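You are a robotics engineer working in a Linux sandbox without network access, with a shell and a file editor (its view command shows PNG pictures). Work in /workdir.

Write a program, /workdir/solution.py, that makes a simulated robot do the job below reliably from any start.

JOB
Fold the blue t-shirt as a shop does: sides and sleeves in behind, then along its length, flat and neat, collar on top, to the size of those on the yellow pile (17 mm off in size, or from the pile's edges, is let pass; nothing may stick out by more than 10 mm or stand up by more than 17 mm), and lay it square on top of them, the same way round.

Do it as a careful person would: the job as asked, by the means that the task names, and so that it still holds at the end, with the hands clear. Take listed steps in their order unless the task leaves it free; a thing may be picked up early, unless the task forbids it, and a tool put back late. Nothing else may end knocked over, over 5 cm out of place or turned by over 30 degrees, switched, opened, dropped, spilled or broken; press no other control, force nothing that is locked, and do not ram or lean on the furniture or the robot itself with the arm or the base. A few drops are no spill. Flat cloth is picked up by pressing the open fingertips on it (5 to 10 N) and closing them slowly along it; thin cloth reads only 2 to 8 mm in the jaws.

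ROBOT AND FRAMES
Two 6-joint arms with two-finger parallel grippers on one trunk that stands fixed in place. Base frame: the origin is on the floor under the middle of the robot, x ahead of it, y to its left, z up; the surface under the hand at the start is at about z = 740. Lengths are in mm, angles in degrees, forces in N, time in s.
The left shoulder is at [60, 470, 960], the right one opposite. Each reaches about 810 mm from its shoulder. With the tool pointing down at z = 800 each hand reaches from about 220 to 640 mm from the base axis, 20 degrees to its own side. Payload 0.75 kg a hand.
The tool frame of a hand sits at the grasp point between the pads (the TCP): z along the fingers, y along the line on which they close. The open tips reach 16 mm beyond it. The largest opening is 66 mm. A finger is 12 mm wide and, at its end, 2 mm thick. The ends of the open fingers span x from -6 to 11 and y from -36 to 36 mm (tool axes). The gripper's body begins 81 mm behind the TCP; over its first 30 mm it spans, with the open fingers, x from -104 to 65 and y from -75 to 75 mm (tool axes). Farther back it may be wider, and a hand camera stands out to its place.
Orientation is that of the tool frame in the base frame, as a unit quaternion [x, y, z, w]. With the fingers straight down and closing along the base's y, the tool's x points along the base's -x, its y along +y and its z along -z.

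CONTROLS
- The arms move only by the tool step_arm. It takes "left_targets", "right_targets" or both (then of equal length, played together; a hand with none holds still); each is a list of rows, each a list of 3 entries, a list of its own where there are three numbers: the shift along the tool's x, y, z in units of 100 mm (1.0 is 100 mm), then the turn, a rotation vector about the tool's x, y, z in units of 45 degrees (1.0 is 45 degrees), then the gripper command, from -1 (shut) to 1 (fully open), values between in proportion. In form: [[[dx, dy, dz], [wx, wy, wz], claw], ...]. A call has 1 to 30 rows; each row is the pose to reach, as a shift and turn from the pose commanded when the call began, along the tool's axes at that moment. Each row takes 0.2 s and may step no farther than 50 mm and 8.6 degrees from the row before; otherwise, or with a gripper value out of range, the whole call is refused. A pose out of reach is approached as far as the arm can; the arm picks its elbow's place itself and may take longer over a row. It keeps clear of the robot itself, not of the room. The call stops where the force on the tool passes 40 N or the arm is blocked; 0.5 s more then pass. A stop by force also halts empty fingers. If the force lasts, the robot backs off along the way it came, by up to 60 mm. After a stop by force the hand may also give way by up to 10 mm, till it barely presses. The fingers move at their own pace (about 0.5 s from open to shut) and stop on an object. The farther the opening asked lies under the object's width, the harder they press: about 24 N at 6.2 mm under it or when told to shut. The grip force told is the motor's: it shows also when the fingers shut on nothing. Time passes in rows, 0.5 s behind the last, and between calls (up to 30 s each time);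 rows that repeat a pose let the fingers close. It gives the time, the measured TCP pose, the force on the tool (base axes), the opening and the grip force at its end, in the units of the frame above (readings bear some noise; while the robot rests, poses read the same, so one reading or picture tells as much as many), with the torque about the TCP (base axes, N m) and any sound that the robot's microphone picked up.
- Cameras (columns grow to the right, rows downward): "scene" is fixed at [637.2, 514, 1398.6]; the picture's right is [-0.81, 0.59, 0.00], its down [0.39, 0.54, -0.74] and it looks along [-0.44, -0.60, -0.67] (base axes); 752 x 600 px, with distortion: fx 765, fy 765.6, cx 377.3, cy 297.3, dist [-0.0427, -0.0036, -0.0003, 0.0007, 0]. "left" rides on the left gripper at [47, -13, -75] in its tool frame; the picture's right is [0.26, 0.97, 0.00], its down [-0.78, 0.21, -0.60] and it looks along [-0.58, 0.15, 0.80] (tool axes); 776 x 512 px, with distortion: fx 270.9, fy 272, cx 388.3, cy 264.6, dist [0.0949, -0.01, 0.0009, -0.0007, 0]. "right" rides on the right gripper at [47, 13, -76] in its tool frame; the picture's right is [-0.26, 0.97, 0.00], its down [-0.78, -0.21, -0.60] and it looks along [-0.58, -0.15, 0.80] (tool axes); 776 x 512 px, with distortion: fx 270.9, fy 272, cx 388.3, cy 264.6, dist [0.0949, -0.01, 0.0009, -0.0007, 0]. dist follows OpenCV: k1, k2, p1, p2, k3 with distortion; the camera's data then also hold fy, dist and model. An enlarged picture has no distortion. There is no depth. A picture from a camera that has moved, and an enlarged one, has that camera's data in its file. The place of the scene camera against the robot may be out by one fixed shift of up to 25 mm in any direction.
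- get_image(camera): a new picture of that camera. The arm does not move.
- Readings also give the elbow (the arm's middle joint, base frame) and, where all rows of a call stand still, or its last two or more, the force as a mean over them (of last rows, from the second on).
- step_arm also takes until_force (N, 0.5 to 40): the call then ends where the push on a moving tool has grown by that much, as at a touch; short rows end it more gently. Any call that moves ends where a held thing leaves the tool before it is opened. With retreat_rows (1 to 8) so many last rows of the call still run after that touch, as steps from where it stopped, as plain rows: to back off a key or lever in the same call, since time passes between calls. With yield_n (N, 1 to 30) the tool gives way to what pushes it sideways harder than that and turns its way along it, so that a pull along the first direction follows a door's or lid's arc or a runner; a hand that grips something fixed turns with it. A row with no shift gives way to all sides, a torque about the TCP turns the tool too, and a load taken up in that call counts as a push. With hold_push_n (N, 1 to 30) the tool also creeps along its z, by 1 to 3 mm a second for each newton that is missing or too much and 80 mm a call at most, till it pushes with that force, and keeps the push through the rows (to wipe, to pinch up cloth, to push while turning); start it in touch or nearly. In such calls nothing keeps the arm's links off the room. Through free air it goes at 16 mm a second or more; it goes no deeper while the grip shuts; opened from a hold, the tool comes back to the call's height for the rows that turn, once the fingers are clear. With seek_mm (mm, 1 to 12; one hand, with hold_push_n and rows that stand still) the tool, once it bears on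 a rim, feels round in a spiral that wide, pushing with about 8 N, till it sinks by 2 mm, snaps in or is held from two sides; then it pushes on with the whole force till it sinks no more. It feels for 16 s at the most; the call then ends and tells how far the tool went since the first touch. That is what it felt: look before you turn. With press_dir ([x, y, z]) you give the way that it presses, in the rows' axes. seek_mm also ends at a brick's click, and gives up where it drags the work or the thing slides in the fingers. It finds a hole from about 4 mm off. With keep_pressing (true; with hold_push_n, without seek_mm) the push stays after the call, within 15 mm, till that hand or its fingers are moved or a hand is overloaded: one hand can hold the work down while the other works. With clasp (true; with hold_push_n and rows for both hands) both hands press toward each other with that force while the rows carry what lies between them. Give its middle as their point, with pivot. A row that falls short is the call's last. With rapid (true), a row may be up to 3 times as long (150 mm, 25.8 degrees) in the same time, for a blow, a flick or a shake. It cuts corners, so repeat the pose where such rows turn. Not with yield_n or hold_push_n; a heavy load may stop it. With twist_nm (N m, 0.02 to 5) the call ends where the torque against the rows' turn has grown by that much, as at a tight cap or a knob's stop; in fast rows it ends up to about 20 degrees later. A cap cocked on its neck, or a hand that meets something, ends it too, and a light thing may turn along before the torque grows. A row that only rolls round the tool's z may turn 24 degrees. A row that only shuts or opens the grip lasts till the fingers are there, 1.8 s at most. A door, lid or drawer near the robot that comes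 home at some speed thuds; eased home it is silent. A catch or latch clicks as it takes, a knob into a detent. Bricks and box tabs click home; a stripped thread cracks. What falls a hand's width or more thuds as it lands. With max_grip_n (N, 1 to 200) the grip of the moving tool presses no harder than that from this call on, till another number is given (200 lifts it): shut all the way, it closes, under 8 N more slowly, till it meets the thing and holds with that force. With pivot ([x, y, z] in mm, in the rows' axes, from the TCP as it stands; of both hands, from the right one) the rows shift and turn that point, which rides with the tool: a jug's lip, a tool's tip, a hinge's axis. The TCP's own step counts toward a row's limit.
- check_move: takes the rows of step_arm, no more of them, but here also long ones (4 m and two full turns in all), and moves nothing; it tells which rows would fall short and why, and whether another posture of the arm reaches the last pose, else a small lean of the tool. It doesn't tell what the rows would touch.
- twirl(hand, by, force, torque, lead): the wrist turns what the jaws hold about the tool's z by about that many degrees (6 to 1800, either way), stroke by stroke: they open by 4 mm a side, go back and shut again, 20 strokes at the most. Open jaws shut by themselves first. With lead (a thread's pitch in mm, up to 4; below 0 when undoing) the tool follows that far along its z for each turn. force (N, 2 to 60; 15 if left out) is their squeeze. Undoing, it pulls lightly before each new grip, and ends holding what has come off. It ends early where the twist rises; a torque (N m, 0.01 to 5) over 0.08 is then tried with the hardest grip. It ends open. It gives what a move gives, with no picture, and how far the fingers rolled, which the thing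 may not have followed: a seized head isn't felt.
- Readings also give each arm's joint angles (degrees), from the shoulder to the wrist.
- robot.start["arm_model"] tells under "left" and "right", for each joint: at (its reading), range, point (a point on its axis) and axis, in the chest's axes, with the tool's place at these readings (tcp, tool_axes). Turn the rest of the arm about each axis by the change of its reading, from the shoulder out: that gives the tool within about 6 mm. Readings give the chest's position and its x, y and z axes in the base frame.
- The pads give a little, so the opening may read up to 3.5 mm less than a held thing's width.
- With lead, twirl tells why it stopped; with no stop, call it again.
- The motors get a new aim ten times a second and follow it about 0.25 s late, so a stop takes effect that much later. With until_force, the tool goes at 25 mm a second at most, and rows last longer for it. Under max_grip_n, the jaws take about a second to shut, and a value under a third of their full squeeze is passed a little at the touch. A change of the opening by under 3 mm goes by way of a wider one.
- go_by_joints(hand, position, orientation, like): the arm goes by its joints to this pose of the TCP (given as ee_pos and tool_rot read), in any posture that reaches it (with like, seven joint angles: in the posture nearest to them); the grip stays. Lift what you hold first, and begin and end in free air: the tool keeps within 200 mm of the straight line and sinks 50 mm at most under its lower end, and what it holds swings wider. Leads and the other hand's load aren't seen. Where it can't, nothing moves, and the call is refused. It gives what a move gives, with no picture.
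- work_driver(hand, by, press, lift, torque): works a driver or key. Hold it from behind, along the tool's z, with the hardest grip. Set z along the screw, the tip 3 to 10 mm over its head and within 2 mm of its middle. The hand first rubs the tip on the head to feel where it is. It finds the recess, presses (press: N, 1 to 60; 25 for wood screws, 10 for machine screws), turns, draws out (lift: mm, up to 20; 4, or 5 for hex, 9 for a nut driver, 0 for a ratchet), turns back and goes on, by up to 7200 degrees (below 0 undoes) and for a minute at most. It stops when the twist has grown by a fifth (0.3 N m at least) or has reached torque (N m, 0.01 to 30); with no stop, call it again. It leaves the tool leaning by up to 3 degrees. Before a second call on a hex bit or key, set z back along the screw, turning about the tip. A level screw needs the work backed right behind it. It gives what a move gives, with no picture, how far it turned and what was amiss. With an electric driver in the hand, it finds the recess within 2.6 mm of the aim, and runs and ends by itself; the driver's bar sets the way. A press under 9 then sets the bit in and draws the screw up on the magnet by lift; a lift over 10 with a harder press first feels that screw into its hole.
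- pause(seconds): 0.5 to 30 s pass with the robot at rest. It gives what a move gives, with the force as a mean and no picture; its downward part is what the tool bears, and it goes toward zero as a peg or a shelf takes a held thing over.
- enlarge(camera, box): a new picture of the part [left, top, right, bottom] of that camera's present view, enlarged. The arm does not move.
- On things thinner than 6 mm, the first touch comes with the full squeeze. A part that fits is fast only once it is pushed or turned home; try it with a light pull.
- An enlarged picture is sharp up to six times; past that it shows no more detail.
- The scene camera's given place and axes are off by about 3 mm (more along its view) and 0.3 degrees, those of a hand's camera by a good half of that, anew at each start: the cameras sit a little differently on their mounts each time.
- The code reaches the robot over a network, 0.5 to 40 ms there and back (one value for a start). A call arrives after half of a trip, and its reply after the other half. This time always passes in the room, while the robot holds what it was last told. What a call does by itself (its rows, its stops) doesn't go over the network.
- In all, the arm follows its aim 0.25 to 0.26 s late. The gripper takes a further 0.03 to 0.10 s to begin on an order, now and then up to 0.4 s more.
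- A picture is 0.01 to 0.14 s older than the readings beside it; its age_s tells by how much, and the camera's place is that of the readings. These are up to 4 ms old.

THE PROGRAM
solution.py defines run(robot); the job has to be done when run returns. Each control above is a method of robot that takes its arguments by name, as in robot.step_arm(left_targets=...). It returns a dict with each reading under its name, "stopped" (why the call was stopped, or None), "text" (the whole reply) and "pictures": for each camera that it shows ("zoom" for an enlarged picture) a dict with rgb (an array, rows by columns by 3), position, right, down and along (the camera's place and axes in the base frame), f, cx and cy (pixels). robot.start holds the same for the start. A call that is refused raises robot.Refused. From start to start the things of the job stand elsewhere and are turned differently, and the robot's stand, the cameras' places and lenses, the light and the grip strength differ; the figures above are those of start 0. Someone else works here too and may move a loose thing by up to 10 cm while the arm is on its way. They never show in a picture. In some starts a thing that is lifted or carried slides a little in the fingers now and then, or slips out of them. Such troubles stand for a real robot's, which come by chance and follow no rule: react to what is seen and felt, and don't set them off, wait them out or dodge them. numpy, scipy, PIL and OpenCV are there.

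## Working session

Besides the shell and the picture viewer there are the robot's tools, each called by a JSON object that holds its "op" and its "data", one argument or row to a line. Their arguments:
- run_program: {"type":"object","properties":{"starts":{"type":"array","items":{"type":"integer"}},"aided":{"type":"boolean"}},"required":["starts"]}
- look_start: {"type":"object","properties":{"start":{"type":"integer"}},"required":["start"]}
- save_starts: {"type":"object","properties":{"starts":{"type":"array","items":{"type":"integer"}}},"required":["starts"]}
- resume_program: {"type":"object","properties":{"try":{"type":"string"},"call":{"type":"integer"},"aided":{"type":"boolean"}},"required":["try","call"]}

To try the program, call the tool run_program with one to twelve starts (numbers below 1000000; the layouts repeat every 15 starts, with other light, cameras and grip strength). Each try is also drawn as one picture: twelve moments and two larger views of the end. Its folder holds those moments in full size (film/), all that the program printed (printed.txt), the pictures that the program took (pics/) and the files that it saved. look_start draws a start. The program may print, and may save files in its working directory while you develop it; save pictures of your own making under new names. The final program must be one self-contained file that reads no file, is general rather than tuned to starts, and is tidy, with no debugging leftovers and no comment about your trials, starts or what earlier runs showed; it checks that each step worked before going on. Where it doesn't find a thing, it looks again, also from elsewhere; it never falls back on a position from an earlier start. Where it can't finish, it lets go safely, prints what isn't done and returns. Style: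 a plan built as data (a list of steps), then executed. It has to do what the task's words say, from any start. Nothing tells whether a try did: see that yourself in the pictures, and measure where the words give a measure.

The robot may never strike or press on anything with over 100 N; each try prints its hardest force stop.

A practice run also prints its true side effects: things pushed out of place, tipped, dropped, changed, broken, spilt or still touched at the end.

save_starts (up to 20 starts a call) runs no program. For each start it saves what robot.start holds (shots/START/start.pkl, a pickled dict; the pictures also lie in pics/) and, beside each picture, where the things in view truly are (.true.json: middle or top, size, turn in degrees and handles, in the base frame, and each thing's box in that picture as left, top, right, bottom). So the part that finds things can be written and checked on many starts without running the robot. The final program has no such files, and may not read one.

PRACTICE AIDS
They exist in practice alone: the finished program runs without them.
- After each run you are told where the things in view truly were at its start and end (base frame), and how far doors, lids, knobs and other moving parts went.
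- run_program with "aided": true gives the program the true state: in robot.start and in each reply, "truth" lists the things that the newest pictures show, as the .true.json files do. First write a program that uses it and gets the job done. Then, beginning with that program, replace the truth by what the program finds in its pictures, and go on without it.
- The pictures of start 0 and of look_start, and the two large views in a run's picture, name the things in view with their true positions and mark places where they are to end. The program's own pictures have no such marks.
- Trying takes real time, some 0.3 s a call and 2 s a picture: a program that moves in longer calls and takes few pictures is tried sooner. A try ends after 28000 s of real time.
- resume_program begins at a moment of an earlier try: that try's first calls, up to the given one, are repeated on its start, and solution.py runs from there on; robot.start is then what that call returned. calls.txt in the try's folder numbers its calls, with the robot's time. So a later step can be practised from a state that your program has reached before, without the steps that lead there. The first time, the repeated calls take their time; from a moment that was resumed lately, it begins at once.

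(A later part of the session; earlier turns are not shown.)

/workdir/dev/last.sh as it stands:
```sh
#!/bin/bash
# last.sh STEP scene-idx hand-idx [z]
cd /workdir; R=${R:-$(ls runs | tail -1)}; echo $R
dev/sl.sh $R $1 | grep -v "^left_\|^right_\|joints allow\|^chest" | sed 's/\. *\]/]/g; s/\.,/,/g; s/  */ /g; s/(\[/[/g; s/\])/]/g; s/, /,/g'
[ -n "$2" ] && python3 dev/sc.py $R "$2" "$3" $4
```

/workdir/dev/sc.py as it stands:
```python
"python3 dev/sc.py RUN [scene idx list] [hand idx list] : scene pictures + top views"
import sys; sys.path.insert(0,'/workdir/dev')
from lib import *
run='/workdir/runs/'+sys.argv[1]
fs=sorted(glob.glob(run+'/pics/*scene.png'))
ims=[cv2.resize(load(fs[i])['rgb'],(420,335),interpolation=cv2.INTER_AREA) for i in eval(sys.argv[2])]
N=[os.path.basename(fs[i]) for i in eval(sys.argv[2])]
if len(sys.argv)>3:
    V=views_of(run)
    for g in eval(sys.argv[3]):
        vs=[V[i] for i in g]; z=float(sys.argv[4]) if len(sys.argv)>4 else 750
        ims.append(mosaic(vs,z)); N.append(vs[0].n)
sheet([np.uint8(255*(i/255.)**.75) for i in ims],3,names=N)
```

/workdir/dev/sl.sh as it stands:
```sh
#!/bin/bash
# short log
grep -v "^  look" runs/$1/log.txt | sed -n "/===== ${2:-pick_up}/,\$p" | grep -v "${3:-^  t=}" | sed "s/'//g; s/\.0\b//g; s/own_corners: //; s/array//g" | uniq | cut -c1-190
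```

{"op": "resume_program", "data": {
  "try": "034_start7",
  "call": 103,
  "aided": true
}}

```text
start 7: the program ran to its end; ended at 289 s after 65 calls; force stops 0; side effects: none; picture: runs/039_start7/film.png
truly, at the start (base frame, mm): blue t-shirt middle [423.0, 50.0, 768.0], its own corners (two of the hem, then the upper outer ends) [[493.0, 16.0, 742.0], [396.0, 16.0, 741.0], [459.0, 129.0, 741.0], [460.0, 83.0, 777.0]], the middle of its top edge [447.0, 87.0, 769.0], 22% lying open; folded yellow t-shirt middle [399.0, 338.0, 771.0], turned -90.0 degrees; folded yellow t-shirt middle [409.0, 341.0, 750.0], turned -93.0 degrees; red tape gun middle [539.0, -306.0, 769.0], turned 10.0 degrees
truly, at the end (base frame, mm): blue t-shirt middle [414.0, -1.0, 758.0], its own corners (two of the hem, then the upper outer ends) [[310.0, -46.0, 753.0], [285.0, 1.0, 754.0], [399.0, 51.0, 768.0], [406.0, -50.0, 770.0]], the middle of its top edge [309.0, -8.0, 742.0], 25% lying open
truly, parts that move: brown carton left top flap turns from 90 (shut) to 0 (open) degrees: 0 at the start, 0 to 0 on the way, 0 at the end; brown carton left wall turns from 90 (shut) to 0 (open) degrees: 2 at the start, 2 to 2 on the way, 2 at the end; brown carton front top flap turns from 90 (shut) to 0 (open) degrees: 0 at the start, 0 to 0 on the way, 0 at the end; brown carton left bottom flap turns from 90 (shut) to 0 (open) degrees: 0 at the start, 0 to 0 on the way, 0 at the end; brown carton front bottom flap turns from 90 (shut) to 0 (open) degrees: 0 at the start, 0 to 0 on the way, 0 at the end; light switch rocker turns from -7 (shut) to 7 (open) degrees: 7 at the start, 7 to 7 on the way, 7 at the end
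```

```bash
cd /workdir; dev/last.sh lay_by_hem "[0,1,3,4,5]" "[range(i,i+4) for i in range(0,len(V),4)]" 750
```

```text
039_start7
===== lay_by_hem call 1 t 182.7
peek drag [[570,112,958],[ 568,-179,960]] [[[567,-175,956],[568,119,968],[435,145,741],[412,-186,741]],[320,6,742],979]
===== fold_left_sleeve call 7 t 203
 truth {[[615,-172,742],[624,127,743],[435,145,741],[413,-186,741]],neck: [320,6,742],lies_open: 0.68,top_z: 776}
sleeve left 306 -11 [475.5 181.8]
pinch miss {left: [ 0.9,-0.1,-0]}
peek sleeve [[473,3,759],[ 293,-201,1157]] [[[613,-166,742],[619,81,765],[452,45,774],[413,-186,741]],[325,14,742],810]
===== fold_right_sleeve call 23 t 227.1
 truth {[[613,-166,742],[621,85,759],[446,44,777],[413,-186,741]],neck: [324,14,742],lies_open: 0.52,top_z: 807}
sleeve right 308 -11 [ 470. -213.6]
pinch miss {right: [ 1. ,-2.4,3.5]}
peek sleeve [[ 295,134,1154],[464,-18,757]] [[[551,-164,742],[621,77,760],[443,36,777],[426,-53,781]],[324,0,742],806]
===== fold_hem call 40 t 252.3
 truth {[[553,-168,742],[621,78,759],[443,38,777],[423,-48,779]],neck: [324,0,742],lies_open: 0.39,top_z: 806}
hem 310 -14 {left: [620.2,71.3,740],right: [ 562.2,-159.3,740]}
pinch miss {left: [ 2.9,-1. ,6.3],right: [ 2.3,-1.7,5.4]}
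peek (330,32,110) [[639,21,848],[639,-49,847]] [[[630,-52,838],[638,28,857],[445,46,778],[426,-48,778]],[325,-1,742],860]
peek (210,32,200) [[522,19,928],[524,-48,932]] [[[515,-51,924],[522,26,938],[445,46,777],[426,-48,778]],[325,-1,742],942]
peek (10,32,35) [[324,18,787],[323,-48,787]] [[[315,-53,778],[325,24,796],[397,52,767],[404,-48,771]],[309,-8,742],803]
===== take_packet call 59 t 285.1
 truth {[[310,-46,753],[285,1,754],[399,51,768],[406,-50,770]],neck: [309,-8,742],lies_open: 0.25,top_z: 802}
peek end [[ 296,133,1152],[ 295,-200,1157]] [[[310,-46,753],[285,1,754],[399,51,768],[406,-50,770]],[309,-8,742],802]
===== end call 66
```

View /workdir/view/a.png

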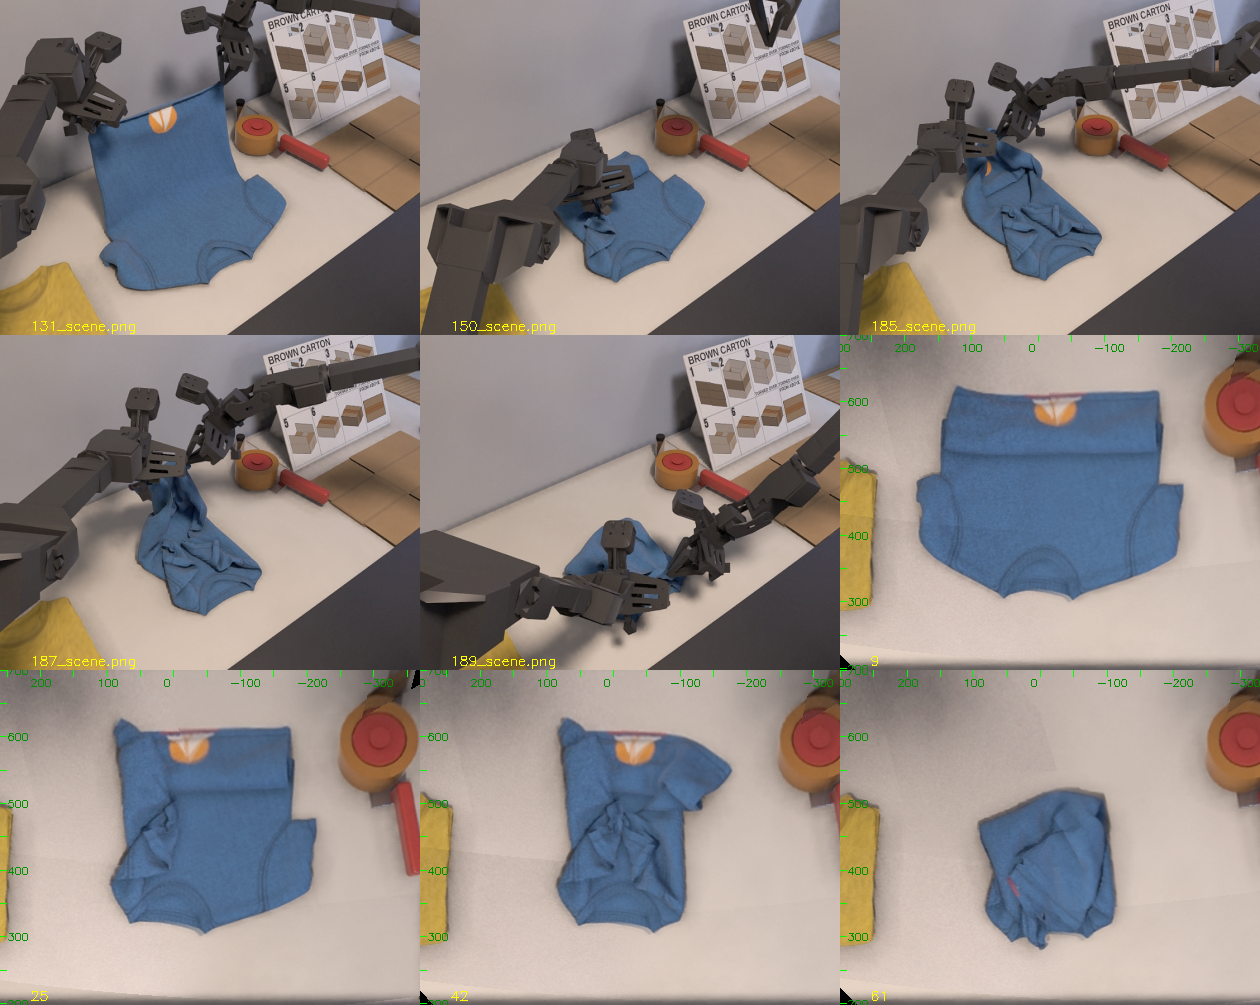

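```bash
cd /workdir; ls; wc -l src/*.py; cat src/a_geometry.py src/b_arms.py
```

```text
build.py
dev
pics
runs
shots
solution.py
src
start0
view
  145 src/a_geometry.py
  138 src/b_arms.py
  181 src/c_vision.py
  143 src/d_skills.py
  228 src/e_steps.py
   55 src/f_plan.py
  890 total
"""Fold the blue t-shirt and lay it on the yellow pile. Lengths in mm, angles in degrees."""
import itertools

import cv2
import numpy as np
from scipy import ndimage
from scipy.spatial.transform import Rotation, Slerp
import json, pickle, time  #dbg
LOG = open('log.txt', 'w')  #dbg
np.set_printoptions(precision=1, suppress=True, linewidth=200)  #dbg
def log(*a): print(*a, file=LOG, flush=True)  #dbg

HANDS = ("left", "right")
OTHER = {"left": "right", "right": "left"}
SIDE = {"left": 1, "right": -1}
SHOULDER = {hand: np.array([60.0, 470.0 * SIDE[hand], 960.0]) for hand in HANDS}
UPPER_ARM, FOREARM, HAND_LENGTH, ELBOW_KINK = 305.9, 300.0, 199.7, 11.3
FINGERS_DOWN = np.diag([-1.0, 1.0, -1.0])
OPEN, SHUT = 66.0, 0.0
GRIPPER_BODY = np.array([*itertools.product((-36, 36), (-76, 76), (-81, -111)),
                         *itertools.product((-104, 65), (-30, 30), (-81, -111))], float)
FINGERTIP, GRIP_DEPTH = 16.0, 12.0
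PACKET_WIDTH = 182.0
P = {}  #dbg
TABLE, STAND_FACE, STAND_TOP = 740.0, 190.0, 835.0
UP = np.array([0.0, 0.0, 1.0])


class Setback(Exception):
    """A step did not give what the next one needs."""


# ---------------------------------------------------------------- geometry

def wrap(angle, period=360):
    return (angle + period / 2) % period - period / 2


def heading(angle):
    return np.array([np.cos(np.radians(angle)), np.sin(np.radians(angle))])


def angle_of(vector):
    return float(np.degrees(np.arctan2(vector[1], vector[0])))


def length(vector):
    return float(np.linalg.norm(vector))


def at(point, z):
    return np.array([point[0], point[1], z], float)


def about(axis, angle):
    """Rotation about the x (0), y (1) or z (2) axis."""
    c, s = heading(angle)
    i, j = (axis + 1) % 3, (axis + 2) % 3
    matrix = np.eye(3)
    matrix[i, i], matrix[i, j], matrix[j, i], matrix[j, j] = c, -s, s, c
    return matrix


def turn_between(first, second):
    return float(np.degrees(np.arccos(np.clip((np.trace(first.T @ second) - 1) / 2, -1, 1))))


def tool(yaw=0.0, lean=0.0, toward=None):
    """Fingers down and turned by yaw, then leaned so that the tips point to the bearing toward."""
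    toward = yaw if toward is None else toward
    return about(2, toward) @ about(1, -lean) @ about(2, yaw - toward) @ FINGERS_DOWN


def bearing(hand, point):
    return angle_of(np.asarray(point)[:2] - SHOULDER[hand][:2])


def links(q):
    """The frames of an arm's six links."""
    angles = (q[0], q[1] + ELBOW_KINK - 90, q[2] - ELBOW_KINK, q[3], q[4], q[5])
    return list(itertools.accumulate(map(about, (2, 1, 1, 0, 1, 0), angles), np.matmul))


def joint_axes(q):
    return np.array([frame[:, axis] for frame, axis in zip(links(q), (2, 1, 1, 0, 1, 0))])


def forward(hand, q):
    _, upper, fore, _, _, last = links(q)
    point = SHOULDER[hand] + UPPER_ARM * upper[:, 0] + FOREARM * fore[:, 0] + HAND_LENGTH * last[:, 0]
    return point, np.column_stack([-last[:, 2], last[:, 1], last[:, 0]])


def stretch(hand, point, axes):
    """Distance from the shoulder to the wrist."""
    return length(point - HAND_LENGTH * axes[:, 2] - SHOULDER[hand])


def inverse(hand, point, axes, roll=0.0):
    """Joint angles for a tool pose, with the forearm's roll nearest to the given one."""
    wrist = point - HAND_LENGTH * axes[:, 2] - SHOULDER[hand]
    d = min(length(wrist), UPPER_ARM + FOREARM - 1)
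    rise = angle_of((length(wrist[:2]), wrist[2]))
    rise += np.degrees(np.arccos((UPPER_ARM ** 2 + d ** 2 - FOREARM ** 2) / (2 * UPPER_ARM * d)))
    bend = np.degrees(np.arccos((d ** 2 - UPPER_ARM ** 2 - FOREARM ** 2) / (2 * UPPER_ARM * FOREARM)))
    fore = about(2, angle_of(wrist)) @ about(1, bend - rise)
    m = fore.T @ np.column_stack([axes[:, 2], axes[:, 1], -axes[:, 0]])
    q4, q5 = angle_of((-m[2, 0], m[1, 0])), angle_of((m[0, 0], length(m[1:, 0])))
    if abs(wrap(q4 - roll)) > 90:
        q4, q5 = wrap(q4 + 180), -q5
    rest = (about(0, q4) @ about(1, q5)).T @ m
    return np.array([angle_of(wrist), 90 - ELBOW_KINK - rise, bend + ELBOW_KINK, q4, q5, angle_of(rest[1:, 1])])


def reaches(hand, point, axes, limit=570.0):
    body = point + GRIPPER_BODY @ axes.T
    if not 170 < stretch(hand, point, axes) < limit or np.any((body[:, 0] < STAND_FACE) & (body[:, 2] < STAND_TOP)):
        return False
    q = inverse(hand, point, axes)
    return -98 < q[1] < 64 and abs(q[3]) < 80 and -98 < q[4] < 119 and abs(q[5]) < 165


def leaned(hand, point, axes, least=0, limit=570.0, sideways=(0, 20, 40, 60)):
    """The given tool axes, leaned away from the shoulder no more than it takes to reach the point."""
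    for lean, inward in itertools.product(range(least, 100, 3), sideways):
        frame = about(2, bearing(hand, point) - SIDE[hand] * inward)
        tilted = frame @ about(1, -lean) @ frame.T @ axes
        if reaches(hand, point, tilted, limit + max(0, lean - 40) * 0.6):
            return tilted
    raise Setback(f"the {hand} hand does not reach {np.round(point)}")


def pinch_axes(hand, tips, closing=None, slack=0.7):
    """Tool axes that put both fingertips level on a spot, closing as nearly as may be along the given bearing."""
    natural = bearing(hand, tips)
    wanted = natural if closing is None else natural + wrap(closing - 90 - natural, 180)
    choices = sorted(itertools.product(range(-90, 91, 5), range(0, 53, 4)), key=lambda c: abs(c[0]) + slack * c[1])
    for limit in (560, 585):
        for swivel, lean in choices:
            axes = tool(wanted + swivel, lean)
            point = tips - FINGERTIP * axes[:, 2]
            if reaches(hand, point - 8 * UP, axes, limit) and reaches(hand, point + 70 * UP, axes, limit + 10):
                return axes
    raise Setback(f"the {hand} hand cannot pinch at {np.round(tips)}")


# ---------------------------------------------------------------- motion

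class Arms:
    """Both arms, moved in true poses: the joints' zero errors are taken out of aims and readings."""

    ROW_TIME, ROW_SHIFT, ROW_TURN = 0.2, 47.0, 8.1

    def __init__(self, robot):
        self.robot = robot
        self.reading = robot.start
        self.zero = {hand: np.zeros(6) for hand in HANDS}
        self.sent = {hand: self.read_joints(hand) for hand in HANDS}
        self.jaws = {hand: OPEN for hand in HANDS}
        self.truth = None; self.t0 = time.time()  #dbg

    def read_joints(self, hand):
        mirror = -SIDE[hand]
        return np.delete(self.reading[hand + "_joint angles"], 2) * [mirror, 1, 1, mirror, 1, mirror]

    def read_pose(self, hand):
        axes = Rotation.from_quat(self.reading[hand + "_tool_rot"]).as_matrix()
        return np.array(self.reading[hand + "_ee_pos"], float), axes

    def pose(self, hand):
        return forward(hand, self.read_joints(hand) + self.zero[hand])

    def place(self, hand):
        return self.pose(hand)[0]

    def aim(self, hand):
        return forward(hand, self.sent[hand] + self.zero[hand])

    def lift_force(self, hand):
        return self.reading[hand + "_ft_force"][2]

    def holds(self, hand):
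        return self.jaws[hand] == SHUT and self.reading[hand + "_width"] > 0.7

    def take_aim(self, hand):
        """Make the robot's commanded pose a known one: the place where the hand stands."""
        point, axes = self.read_pose(hand)
        self.sent[hand] = inverse(hand, point, axes, self.read_joints(hand)[3])
        try:
            self.reading = self.robot.go_by_joints(
                hand=hand, position=point.tolist(), orientation=Rotation.from_matrix(axes).as_quat().tolist(),
                like=list(self.reading[hand + "_joint angles"]))
        except self.robot.Refused:
            pass
            log('take_aim refused', hand)  #dbg

    def play(self, tracks):
        """Send rows of (true joint angles, opening) for one hand or both."""
        for first in range(0, len(next(iter(tracks.values()))), 30):
            chunk = {hand: track[first:first + 30] for hand, track in tracks.items()}
            targets = {}
            for hand, track in chunk.items():
                origin, frame = forward(hand, self.sent[hand])
                targets[hand + "_targets"] = rows = []
                for q, jaws in track:
                    point, axes = forward(hand, q - self.zero[hand])
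                    turn = Rotation.from_matrix(frame.T @ axes).as_rotvec(degrees=True)
                    rows.append([(frame.T @ (point - origin) / 100).tolist(), (turn / 45).tolist(),
                                 float(np.clip(2 * jaws / OPEN - 1, -1, 1))])
            self.reading = self.robot.step_arm(**targets)
            for hand, track in chunk.items():
                self.sent[hand], self.jaws[hand] = track[-1][0] - self.zero[hand], track[-1][1]
                log('  t=%.1f r=%.0f #%d' % (self.reading['time'], time.time() - self.t0, self.robot._n), hand[0], self.aim(hand)[0].round(), 'err', self.place(hand) - self.aim(hand)[0], 'rot %.0f' % turn_between(self.pose(hand)[1], self.aim(hand)[1]), 'w', self.reading[hand + '_width'], 'F', self.reading[hand + '_ft_force'], 'q', track[-1][0].round())  #dbg
            if self.reading["stopped"] or "out of reach" in self.reading["text"]:
                log('STOP', self.reading['text'])  #dbg
                for hand in chunk:
                    self.take_aim(hand)
                raise Setback("a move was cut short")

    def follow(self, paths, speed, jaws=None, rest=0, ease=True):
        """Run along finely sampled joint paths together, at about the given speed."""
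        costs = []
        for hand, path in paths.items():
            poses = [forward(hand, q - self.zero[hand]) for q in path]
            costs.append([max(length(b[0] - a[0]) / min(self.ROW_SHIFT, speed * self.ROW_TIME),
                              turn_between(a[1], b[1]) / self.ROW_TURN, np.abs(v - u).max() / 16, 1e-4)
                          for a, b, u, v in zip(poses, poses[1:], path, path[1:])])
        along = np.r_[0, np.cumsum(np.max(costs, axis=0))]
        ramp = 3.0 if ease and along[-1] > 2 else 1.0
        for count in itertools.count(1):
            pace = np.minimum(1, np.minimum(np.arange(1, count + 1), np.arange(count, 0, -1)) / ramp)
            if pace.sum() >= along[-1]:
                break
        marks = np.cumsum(pace) / pace.sum()
        tracks = {}
        for hand, path in paths.items():
            start = self.jaws[hand]
            end = start if jaws is None else jaws[hand] if isinstance(jaws, dict) else jaws
            track = [(np.array([np.interp(mark * along[-1], along, joint) for joint in np.transpose(path)]),
                      start + (end - start) * mark) for mark in marks]
            tracks[hand] = track[:-1] + [(track[-1][0], end)] * (1 + rest)
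        self.play(tracks)

    def swing(self, goals, speed=240, **how):
        """Go to {hand: (point, axes)} with all joints turning evenly."""
        self.follow({hand: np.linspace(self.sent[hand] + self.zero[hand], inverse(hand, *goal), 40)
                     for hand, goal in goals.items()}, speed, **how)

    def trace(self, stations, speed=180, **how):
        """Go in straight lines through a list of {hand: (point, axes)}."""
        paths = {}
        for hand in stations[0]:
            paths[hand] = path = [self.sent[hand] + self.zero[hand]]
            poses = [self.aim(hand)] + [station[hand] for station in stations]
            for (p0, a0), (p1, a1) in zip(poses, poses[1:]):
                turn = Slerp([0, 1], Rotation.from_matrix([a0, a1]))
                for part in np.linspace(0, 1, 13)[1:]:
                    path.append(inverse(hand, p0 + (p1 - p0) * part, turn(part).as_matrix(), path[-1][3]))
        self.follow(paths, speed, **how)

    def shifted(self, shifts):
        return {hand: (self.aim(hand)[0] + shift, self.aim(hand)[1]) for hand, shift in shifts.items()}

    def shift(self, shifts, speed=150, **how):
        self.trace([self.shifted(shifts)], speed, **how)

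    def settle(self, points, rounds=1):
        """Make up for the joints' friction and sag."""
        for _ in range(rounds):
            misses = {hand: point - self.place(hand) for hand, point in points.items()}
            if max(map(length, misses.values())) > 3:
                self.shift(misses)

    def look(self, hand):
        reply = self.robot.get_image(camera=hand)
        for t in reply.get('truth') or []:  #dbg
            if t['name'].startswith('blue'): self.truth = t; log('  truth', {k: t[k] for k in ('own_corners', 'neck', 'lies_open', 'top_z')})  #dbg
        log('  look', hand, self.robot._n, json.dumps([self.read_joints(hand).tolist(), self.zero[hand].round(2).tolist()]))  #dbg
        return View(hand, reply["pictures"][hand], self.read_joints(hand), self.zero[hand])

def peek(arms, tag):  #dbg
    T = [t for t in arms.robot.get_image(camera='scene').get('truth') or [] if t['name'].startswith('blue')]  #dbg
    log('peek', tag, [fingertips(arms, h).round() for h in HANDS], *[[t[k] for k in ('own_corners', 'neck', 'top_z')] for t in T])  #dbg
```

```bash
cd /workdir; cat src/c_vision.py src/d_skills.py
```

```text
# ---------------------------------------------------------------- seeing

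class View:
    """A hand camera's picture with the camera's true pose."""

    def __init__(self, hand, picture, joints, zero):
        self.hand, self.joints, self.rgb = hand, joints, picture["rgb"]
        self.lens = np.array([[picture["f"], 0, picture["cx"]], [0, picture["fy"], picture["cy"]], [0, 0, 1]])
        self.dist = np.array(picture["dist"], float)
        point, axes = forward(hand, joints)
        self.mount = (axes.T @ (picture["position"] - point),
                      axes.T @ np.column_stack([picture["right"], picture["down"], picture["along"]]))
        self.locate(zero)
        self.red, self.green, self.blue = np.log(cv2.GaussianBlur(np.float32(self.rgb), (0, 0), 1) + 6).transpose(2, 0, 1)

    def locate(self, zero):
        point, axes = forward(self.hand, self.joints + zero)
        self.position, self.axes = point + axes @ self.mount[0], axes @ self.mount[1]

    def sight(self, pixels):
        """Pixels as (x, y, 1) in the camera's axes."""
        flat = cv2.undistortPointsIter(np.reshape(pixels, (-1, 1, 2)).astype(float), self.lens, self.dist,
                                       None, None, (3, 30, 1e-7)).reshape(-1, 2)
        return np.column_stack([flat, np.ones(len(flat))])

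    def rays(self, pixels):
        rays = self.sight(pixels) @ self.axes.T
        return rays / np.linalg.norm(rays, axis=1, keepdims=True)

    def unhidden(self, x, y):
        """Whether the open fingers leave this line of sight free."""
        x = x * SIDE[self.hand]
        one = (y > -0.37 - 0.06 * x) & (x < -0.28) & (x < -0.396 - 0.58 * y)
        two = (x > 0.265 + 0.22 * y) & (y > -0.3375 + 0.45 * x)
        return ~(one | two)

    def project(self, points):
        """Columns and rows of points, and whether the picture shows them."""
        local = (points - self.position) @ self.axes
        depth = np.maximum(local[..., 2], 1e-3)
        x, y = np.clip(local[..., 0] / depth, -3, 3), np.clip(local[..., 1] / depth, -3, 3)
        k1, k2, p1, p2, _ = self.dist
        r2 = x * x + y * y
        gain = 1 + k1 * r2 + k2 * r2 * r2
        column = (x * gain + 2 * p1 * x * y + p2 * (r2 + 2 * x * x)) * self.lens[0, 0] + self.lens[0, 2]
        row = (y * gain + p1 * (r2 + 2 * y * y) + 2 * p2 * x * y) * self.lens[1, 1] + self.lens[1, 2]
        rows, columns = self.rgb.shape[:2]
        inside = (column > 1) & (column < columns - 2) & (row > 1) & (row < rows - 2) & (r2 < 3.5)
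        return column, row, inside & self.unhidden(x, y)

    def sample(self, layer, points):
        column, row, shown = self.project(points)
        return ndimage.map_coordinates(np.float32(layer), [row, column], order=1), shown

    def cloth(self):
        return grown(self.blue - self.red > 0.55, self.blue - self.red > 0.25)

    def yellow(self):
        return (np.minimum(self.red, self.green) - self.blue > 0.6) & (self.red - self.green < 0.45)

    def straight_edges(self):
        """For each straight edge of the room, the normal of its plane through the camera, scaled by its length."""
        grey = np.log(cv2.GaussianBlur(np.float32(self.rgb).mean(2), (0, 0), 1) / 12 + 1) * 80
        finder = cv2.createLineSegmentDetector(cv2.LSD_REFINE_STD, 0.8, 0.6, 1.0)
        found = finder.detect(np.uint8(np.clip(grey, 0, 255)))[0]
        if found is None:
            return np.zeros((0, 3))
        ends = found.reshape(-1, 2, 2)
        first, last = self.sight(ends[:, 0]), self.sight(ends[:, 1])
        keep = (np.linalg.norm(ends[:, 0] - ends[:, 1], axis=1) > 25) & self.unhidden(*((first + last) / 2).T[:2])
        first, last = (p / np.linalg.norm(p, axis=1, keepdims=True) for p in (first, last))
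        return np.cross(first, last)[keep]


def grown(seed, within, least=30):
    labels, count = ndimage.label(within)
    good = np.bincount(labels[seed & within], minlength=count + 1) > least
    return good[labels]


def joint_zeros(views):
    """The joints' zero errors that make the room's edges level, upright and square to the robot."""
    edges = [view.straight_edges() for view in views]
    size = np.linalg.norm(np.vstack(edges), axis=1)

    def slants(zero):
        normals, levers = [], []
        for view, found in zip(views, edges):
            view.locate(zero)
            normals.append(found @ view.axes.T)
            levers.append(np.cross(joint_axes(view.joints + zero)[None], normals[-1][:, None]))
        return np.vstack(normals) / size[:, None], np.radians(np.vstack(levers)) / size[:, None, None]

    normals, levers = slants(np.zeros(6))
    wrists = np.array(list(itertools.product(np.arange(-9, 9.1, 1.5), repeat=3)))
    slant = np.abs(normals + np.einsum("gj,njk->gnk", wrists, levers[:, 3:])).min(2)
    zero = np.r_[0, 0, 0, wrists[(np.exp(-(slant / 0.02) ** 2) @ size).argmax()]]
    prior = np.diag(1 / np.array([0.5, 0.5, 0.5, 3, 3, 3]) ** 2)
    for _ in range(12):
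        normals, levers = slants(zero)
        each, axis = np.arange(len(size)), np.abs(normals).argmin(1)
        slant, lever = normals[each, axis], levers[each, :, axis]
        weight = np.exp(-(slant / 0.015) ** 2) / (0.008 ** 2 + (0.002 / size) ** 2)
        zero = zero - np.linalg.solve((lever.T * weight) @ lever + prior, (lever.T * weight) @ slant + prior @ zero)
    slants(zero)
    return zero


CELL = 2.0
GRID = np.stack(np.meshgrid(np.arange(170, 760, CELL), np.arange(-640, 580, CELL), indexing="ij"), -1)


def from_above(views, layer, z):
    """A layer of the pictures as a map of the level z; near and steep views count most. Unseen cells are NaN."""
    points = np.dstack([GRID, np.full(GRID.shape[:2], z)])
    total, weights = np.zeros(GRID.shape[:2]), np.zeros(GRID.shape[:2])
    for view in views:
        value, shown = view.sample(layer(view), points)
        distance = np.linalg.norm(points - view.position, axis=-1)
        weight = shown * ((view.position[2] - z) / distance) ** 8 / distance ** 2
        total, weights = total + weight * value, weights + weight
    return total / np.where(weights > 0, weights, np.nan)


def largest(mask, least=400):
    labels, _ = ndimage.label(ndimage.binary_opening(mask, iterations=1))
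    sizes = np.bincount(labels.ravel(), minlength=2)[1:]
    return ndimage.binary_fill_holes(labels == 1 + sizes.argmax()) if sizes.max() >= least else None


def shirt_map(views, z=TABLE + 6):
    mask = largest(from_above(views, View.cloth, z) > 0.5)
    if mask is None:
        raise Setback("the blue shirt is not in sight")
    return mask


def print_area(views, mask):
    """Square millimetres of the boat print that show on the shirt."""
    printed = from_above(views, lambda view: view.red - view.blue > 0.7, TABLE + 6) > 0.5
    near = ndimage.binary_erosion(ndimage.binary_closing(mask, iterations=16), iterations=2)
    return (printed & near).sum() * CELL ** 2


def outermost(points, direction, depth=6):
    """The tip of an outline in a direction."""
    reach = points @ direction
    middle = points[reach > reach.max() - depth].mean(0)
    return middle + (reach.max() - middle @ direction) * direction


def free_lane(views):
    """The y of the middle of the widest stretch of bare table."""
    warmth = from_above(views, lambda view: view.red - view.blue, TABLE + 15)
    bright = from_above(views, lambda view: view.green, TABLE + 15)
    table = np.nanmedian(warmth[bright > np.nanpercentile(bright, 70)])
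    things = ndimage.binary_opening(warmth > table + 0.33, iterations=2) & (GRID[..., 0] > 250) & (GRID[..., 0] < 610)
    ys = np.r_[GRID[0, 0, 1], GRID[0, things.sum(0) > 4, 1]]
    widest = np.diff(ys).argmax()
    log('lane', ys[widest], ys[widest + 1])  #dbg
    return max((ys[widest] + ys[widest + 1]) / 2, ys[widest + 1] - 260)


def hanging_cloth(views, holder):
    """Points under the holding hand that are cloth in all the views."""
    across, down = np.arange(-130, 131, 4.0), np.arange(-600, -100, 4.0)
    points = holder + np.stack(np.meshgrid(across, across, down, indexing="ij"), -1).reshape(-1, 3)
    points = points[points[:, 2] > TABLE + 40]
    for view in views:
        value, shown = view.sample(view.cloth(), points)
        points = points[shown & (value > 0.5)]
    if len(points) < 30:
        raise Setback("no cloth is seen hanging from the hand")
    return points


def lowest(points):
    bottom = np.sort(points[:, 2])[3]
    return at(np.median(points[points[:, 2] < bottom + 13], axis=0), bottom)


# ---------------------------------------------------------------- skills

def mirrored(hand, x, y, z):
    return np.array([x, SIDE[hand] * y, z], float)


def rest_pose(hand):
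    return mirrored(hand, 330, 300, 1100), tool()


def overlook(arms, lane):
    """Pictures of the table round the lane from both hands."""
    views = []
    for x, lean in ((385, 10), (290, 0)):
        points = {hand: mirrored(hand, x, max(SIDE[hand] * lane + 170, 130), 1180) for hand in HANDS}
        arms.swing({hand: (point, leaned(hand, point, tool(-20 * SIDE[hand], lean))) for hand, point in points.items()},
                   jaws=OPEN)
        views += [arms.look(hand) for hand in HANDS]
    return views


def fingertips(arms, hand):
    point, axes = arms.pose(hand)
    return point + FINGERTIP * axes[:, 2]


def shut(arms, hands, rows=5):
    """Close the jaws slowly; whether each hand has got cloth."""
    arms.play({hand: [(arms.sent[hand] + arms.zero[hand], arms.jaws[hand] * max(0.0, 1 - row / rows))
                      for row in range(1, rows + 2)] for hand in hands})
    return all(arms.holds(hand) for hand in hands)


def pinch(arms, grips, refine=None, press=True):
    """Pinch flat cloth. grips: {hand: (spot for the fingertips, tool axes, opening)}.

    refine(hand, view, spot) gives a better spot from a close look.
    """
    spots = {hand: np.array(grip[0], float) for hand, grip in grips.items()}
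    arms.swing({hand: (spot - FINGERTIP * axes[:, 2] + 75 * UP, axes) for hand, (spot, axes, _) in grips.items()},
               jaws=OPEN)
    arms.shift({hand: -35 * UP for hand in grips}, 120)
    if refine:
        spots = {hand: at(refine(hand, arms.look(hand), spot[:2]), spot[2]) for hand, spot in spots.items()}
    misses = {hand: spots[hand] + 40 * UP - fingertips(arms, hand) for hand in grips}
    arms.shift({hand: miss + 15 * UP for hand, miss in misses.items()}, jaws={h: g[2] for h, g in grips.items()})
    arms.shift({hand: -51 * UP for hand in grips}, 120)
    for _ in range(9 if press else 0):
        loose = [hand for hand in grips if arms.lift_force(hand) < 5 or fingertips(arms, hand)[2] > spots[hand][2] + 20]
        if not loose:
            break
        arms.shift({hand: -4 * UP for hand in loose})
    log('pinch miss', {h: fingertips(arms, h) - spots[h] for h in grips})  #dbg
    return shut(arms, list(grips))


def let_go(arms, hands, opening=28):
    """Open a little and draw the fingers straight back, then up."""
    arms.shift({hand: 2 * UP for hand in hands}, 5, jaws=opening, ease=False)
    back = {hand: -35 * arms.aim(hand)[1][:, 2] for hand in hands}
    arms.trace([arms.shifted(back), arms.shifted({hand: 2 * back[hand] + 40 * UP for hand in hands})], 150)


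def check_hold(arms, hands=HANDS):
    if not all(arms.holds(hand) for hand in hands):
        raise Setback("the cloth slipped out of the fingers")


def abreast(x, y, z, spacing, yaw, least=0):
    """Poses of both hands side by side, turned towards each other by yaw."""
    points = {hand: np.array([x, y + SIDE[hand] * spacing / 2, z]) for hand in HANDS}
    return {hand: (point, leaned(hand, point, tool(-yaw * SIDE[hand]), least)) for hand, point in points.items()}


def carrying(hand, grip, upright, least=0):
    """The pose that holds pinched cloth at a point, leaned no more than needed."""
    axes = leaned(hand, grip - GRIP_DEPTH * upright[:, 2] / 2, upright, least, sideways=[0])
    return grip - GRIP_DEPTH * axes[:, 2], axes


def level_pose(hand, point, lean=80):
    return point, tool(bearing(hand, point), lean)


def hang(arms, holder):
    """Hold the shirt up high by one hand, the other out of its way."""
    free = OTHER[holder]
    arms.swing({holder: level_pose(holder, mirrored(holder, 420, 20, 1390), 86),
                free: level_pose(free, mirrored(free, 400, 290, 1020), 70)},
               jaws={holder: SHUT, free: OPEN}, rest=4)
    check_hold(arms, [holder])


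def grab_lowest(arms, holder):
    """Take the hanging shirt's lowest tip with the free hand; gives the length of cloth between the hands."""
    hand = OTHER[holder]

    def before(target):
        point, axes = level_pose(hand, target)
        return point - 140 * axes[:, 2] - 10 * UP, axes

    arms.swing({hand: before(at(arms.place(holder), 925))}, jaws=OPEN)
    for _ in range(3):
        top, front = arms.place(holder), arms.look(hand)
        points = hanging_cloth([front], top)
        tip = lowest(points[np.abs((points - top)[:, :2] @ heading(bearing(hand, top))) < 12])
        if tip[2] < 955 or top[2] < 1180:
            break
        arms.swing({holder: level_pose(holder, at(top, max(1170, top[2] + 915 - tip[2])))}, 150, rest=2)
    aside = at(tip + mirrored(hand, 10, 240, 0), max(tip[2], 850) + 65)
    arms.swing({hand: (aside, tool(bearing(hand, aside) - 38 * SIDE[hand], 78))})
    side = arms.look(hand)
    tip = lowest(hanging_cloth([front, side], top))
    log('tip', tip)  #dbg
    if tip[2] < 845:
        raise Setback("the tip hangs too low to be taken")
    arms.swing({hand: before(tip + 16 * UP)}, jaws=OPEN)
    tip = lowest(hanging_cloth([side, arms.look(hand)], top))
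    log('tip', tip)  #dbg
    axes = arms.aim(hand)[1]
    target = tip + 16 * UP + 6 * axes[:, 2] + arms.aim(hand)[0] - arms.place(hand)
    arms.trace([{hand: (target - 70 * axes[:, 2], axes)}, {hand: (target, axes)}], 130)
    if shut(arms, [hand], 3):
        return length(arms.place(hand) - top)
    arms.shift({hand: -110 * axes[:, 2]}, jaws=OPEN)
    return None


def closer_tip(outward, inside, radius=36):
    """A refine for pinch: the spot so far inside the tip of the cloth that points outward."""
    def refine(hand, view, spot):
        direction = heading(outward[hand])
        span = np.arange(-radius, radius + 1.0)
        offsets = np.stack(np.meshgrid(span, span), -1).reshape(-1, 2)
        points = spot + inside * direction + offsets[np.linalg.norm(offsets, axis=1) < radius]
        value, _ = view.sample(view.cloth(), np.column_stack([points, np.full(len(points), TABLE + 5)]))
        if (value > 0.5).sum() < 40:
            return spot
        log('closer', hand, outermost(points[value > 0.5], direction) - inside * direction - spot)  #dbg
        return outermost(points[value > 0.5], direction) - inside * direction
    return refine
```

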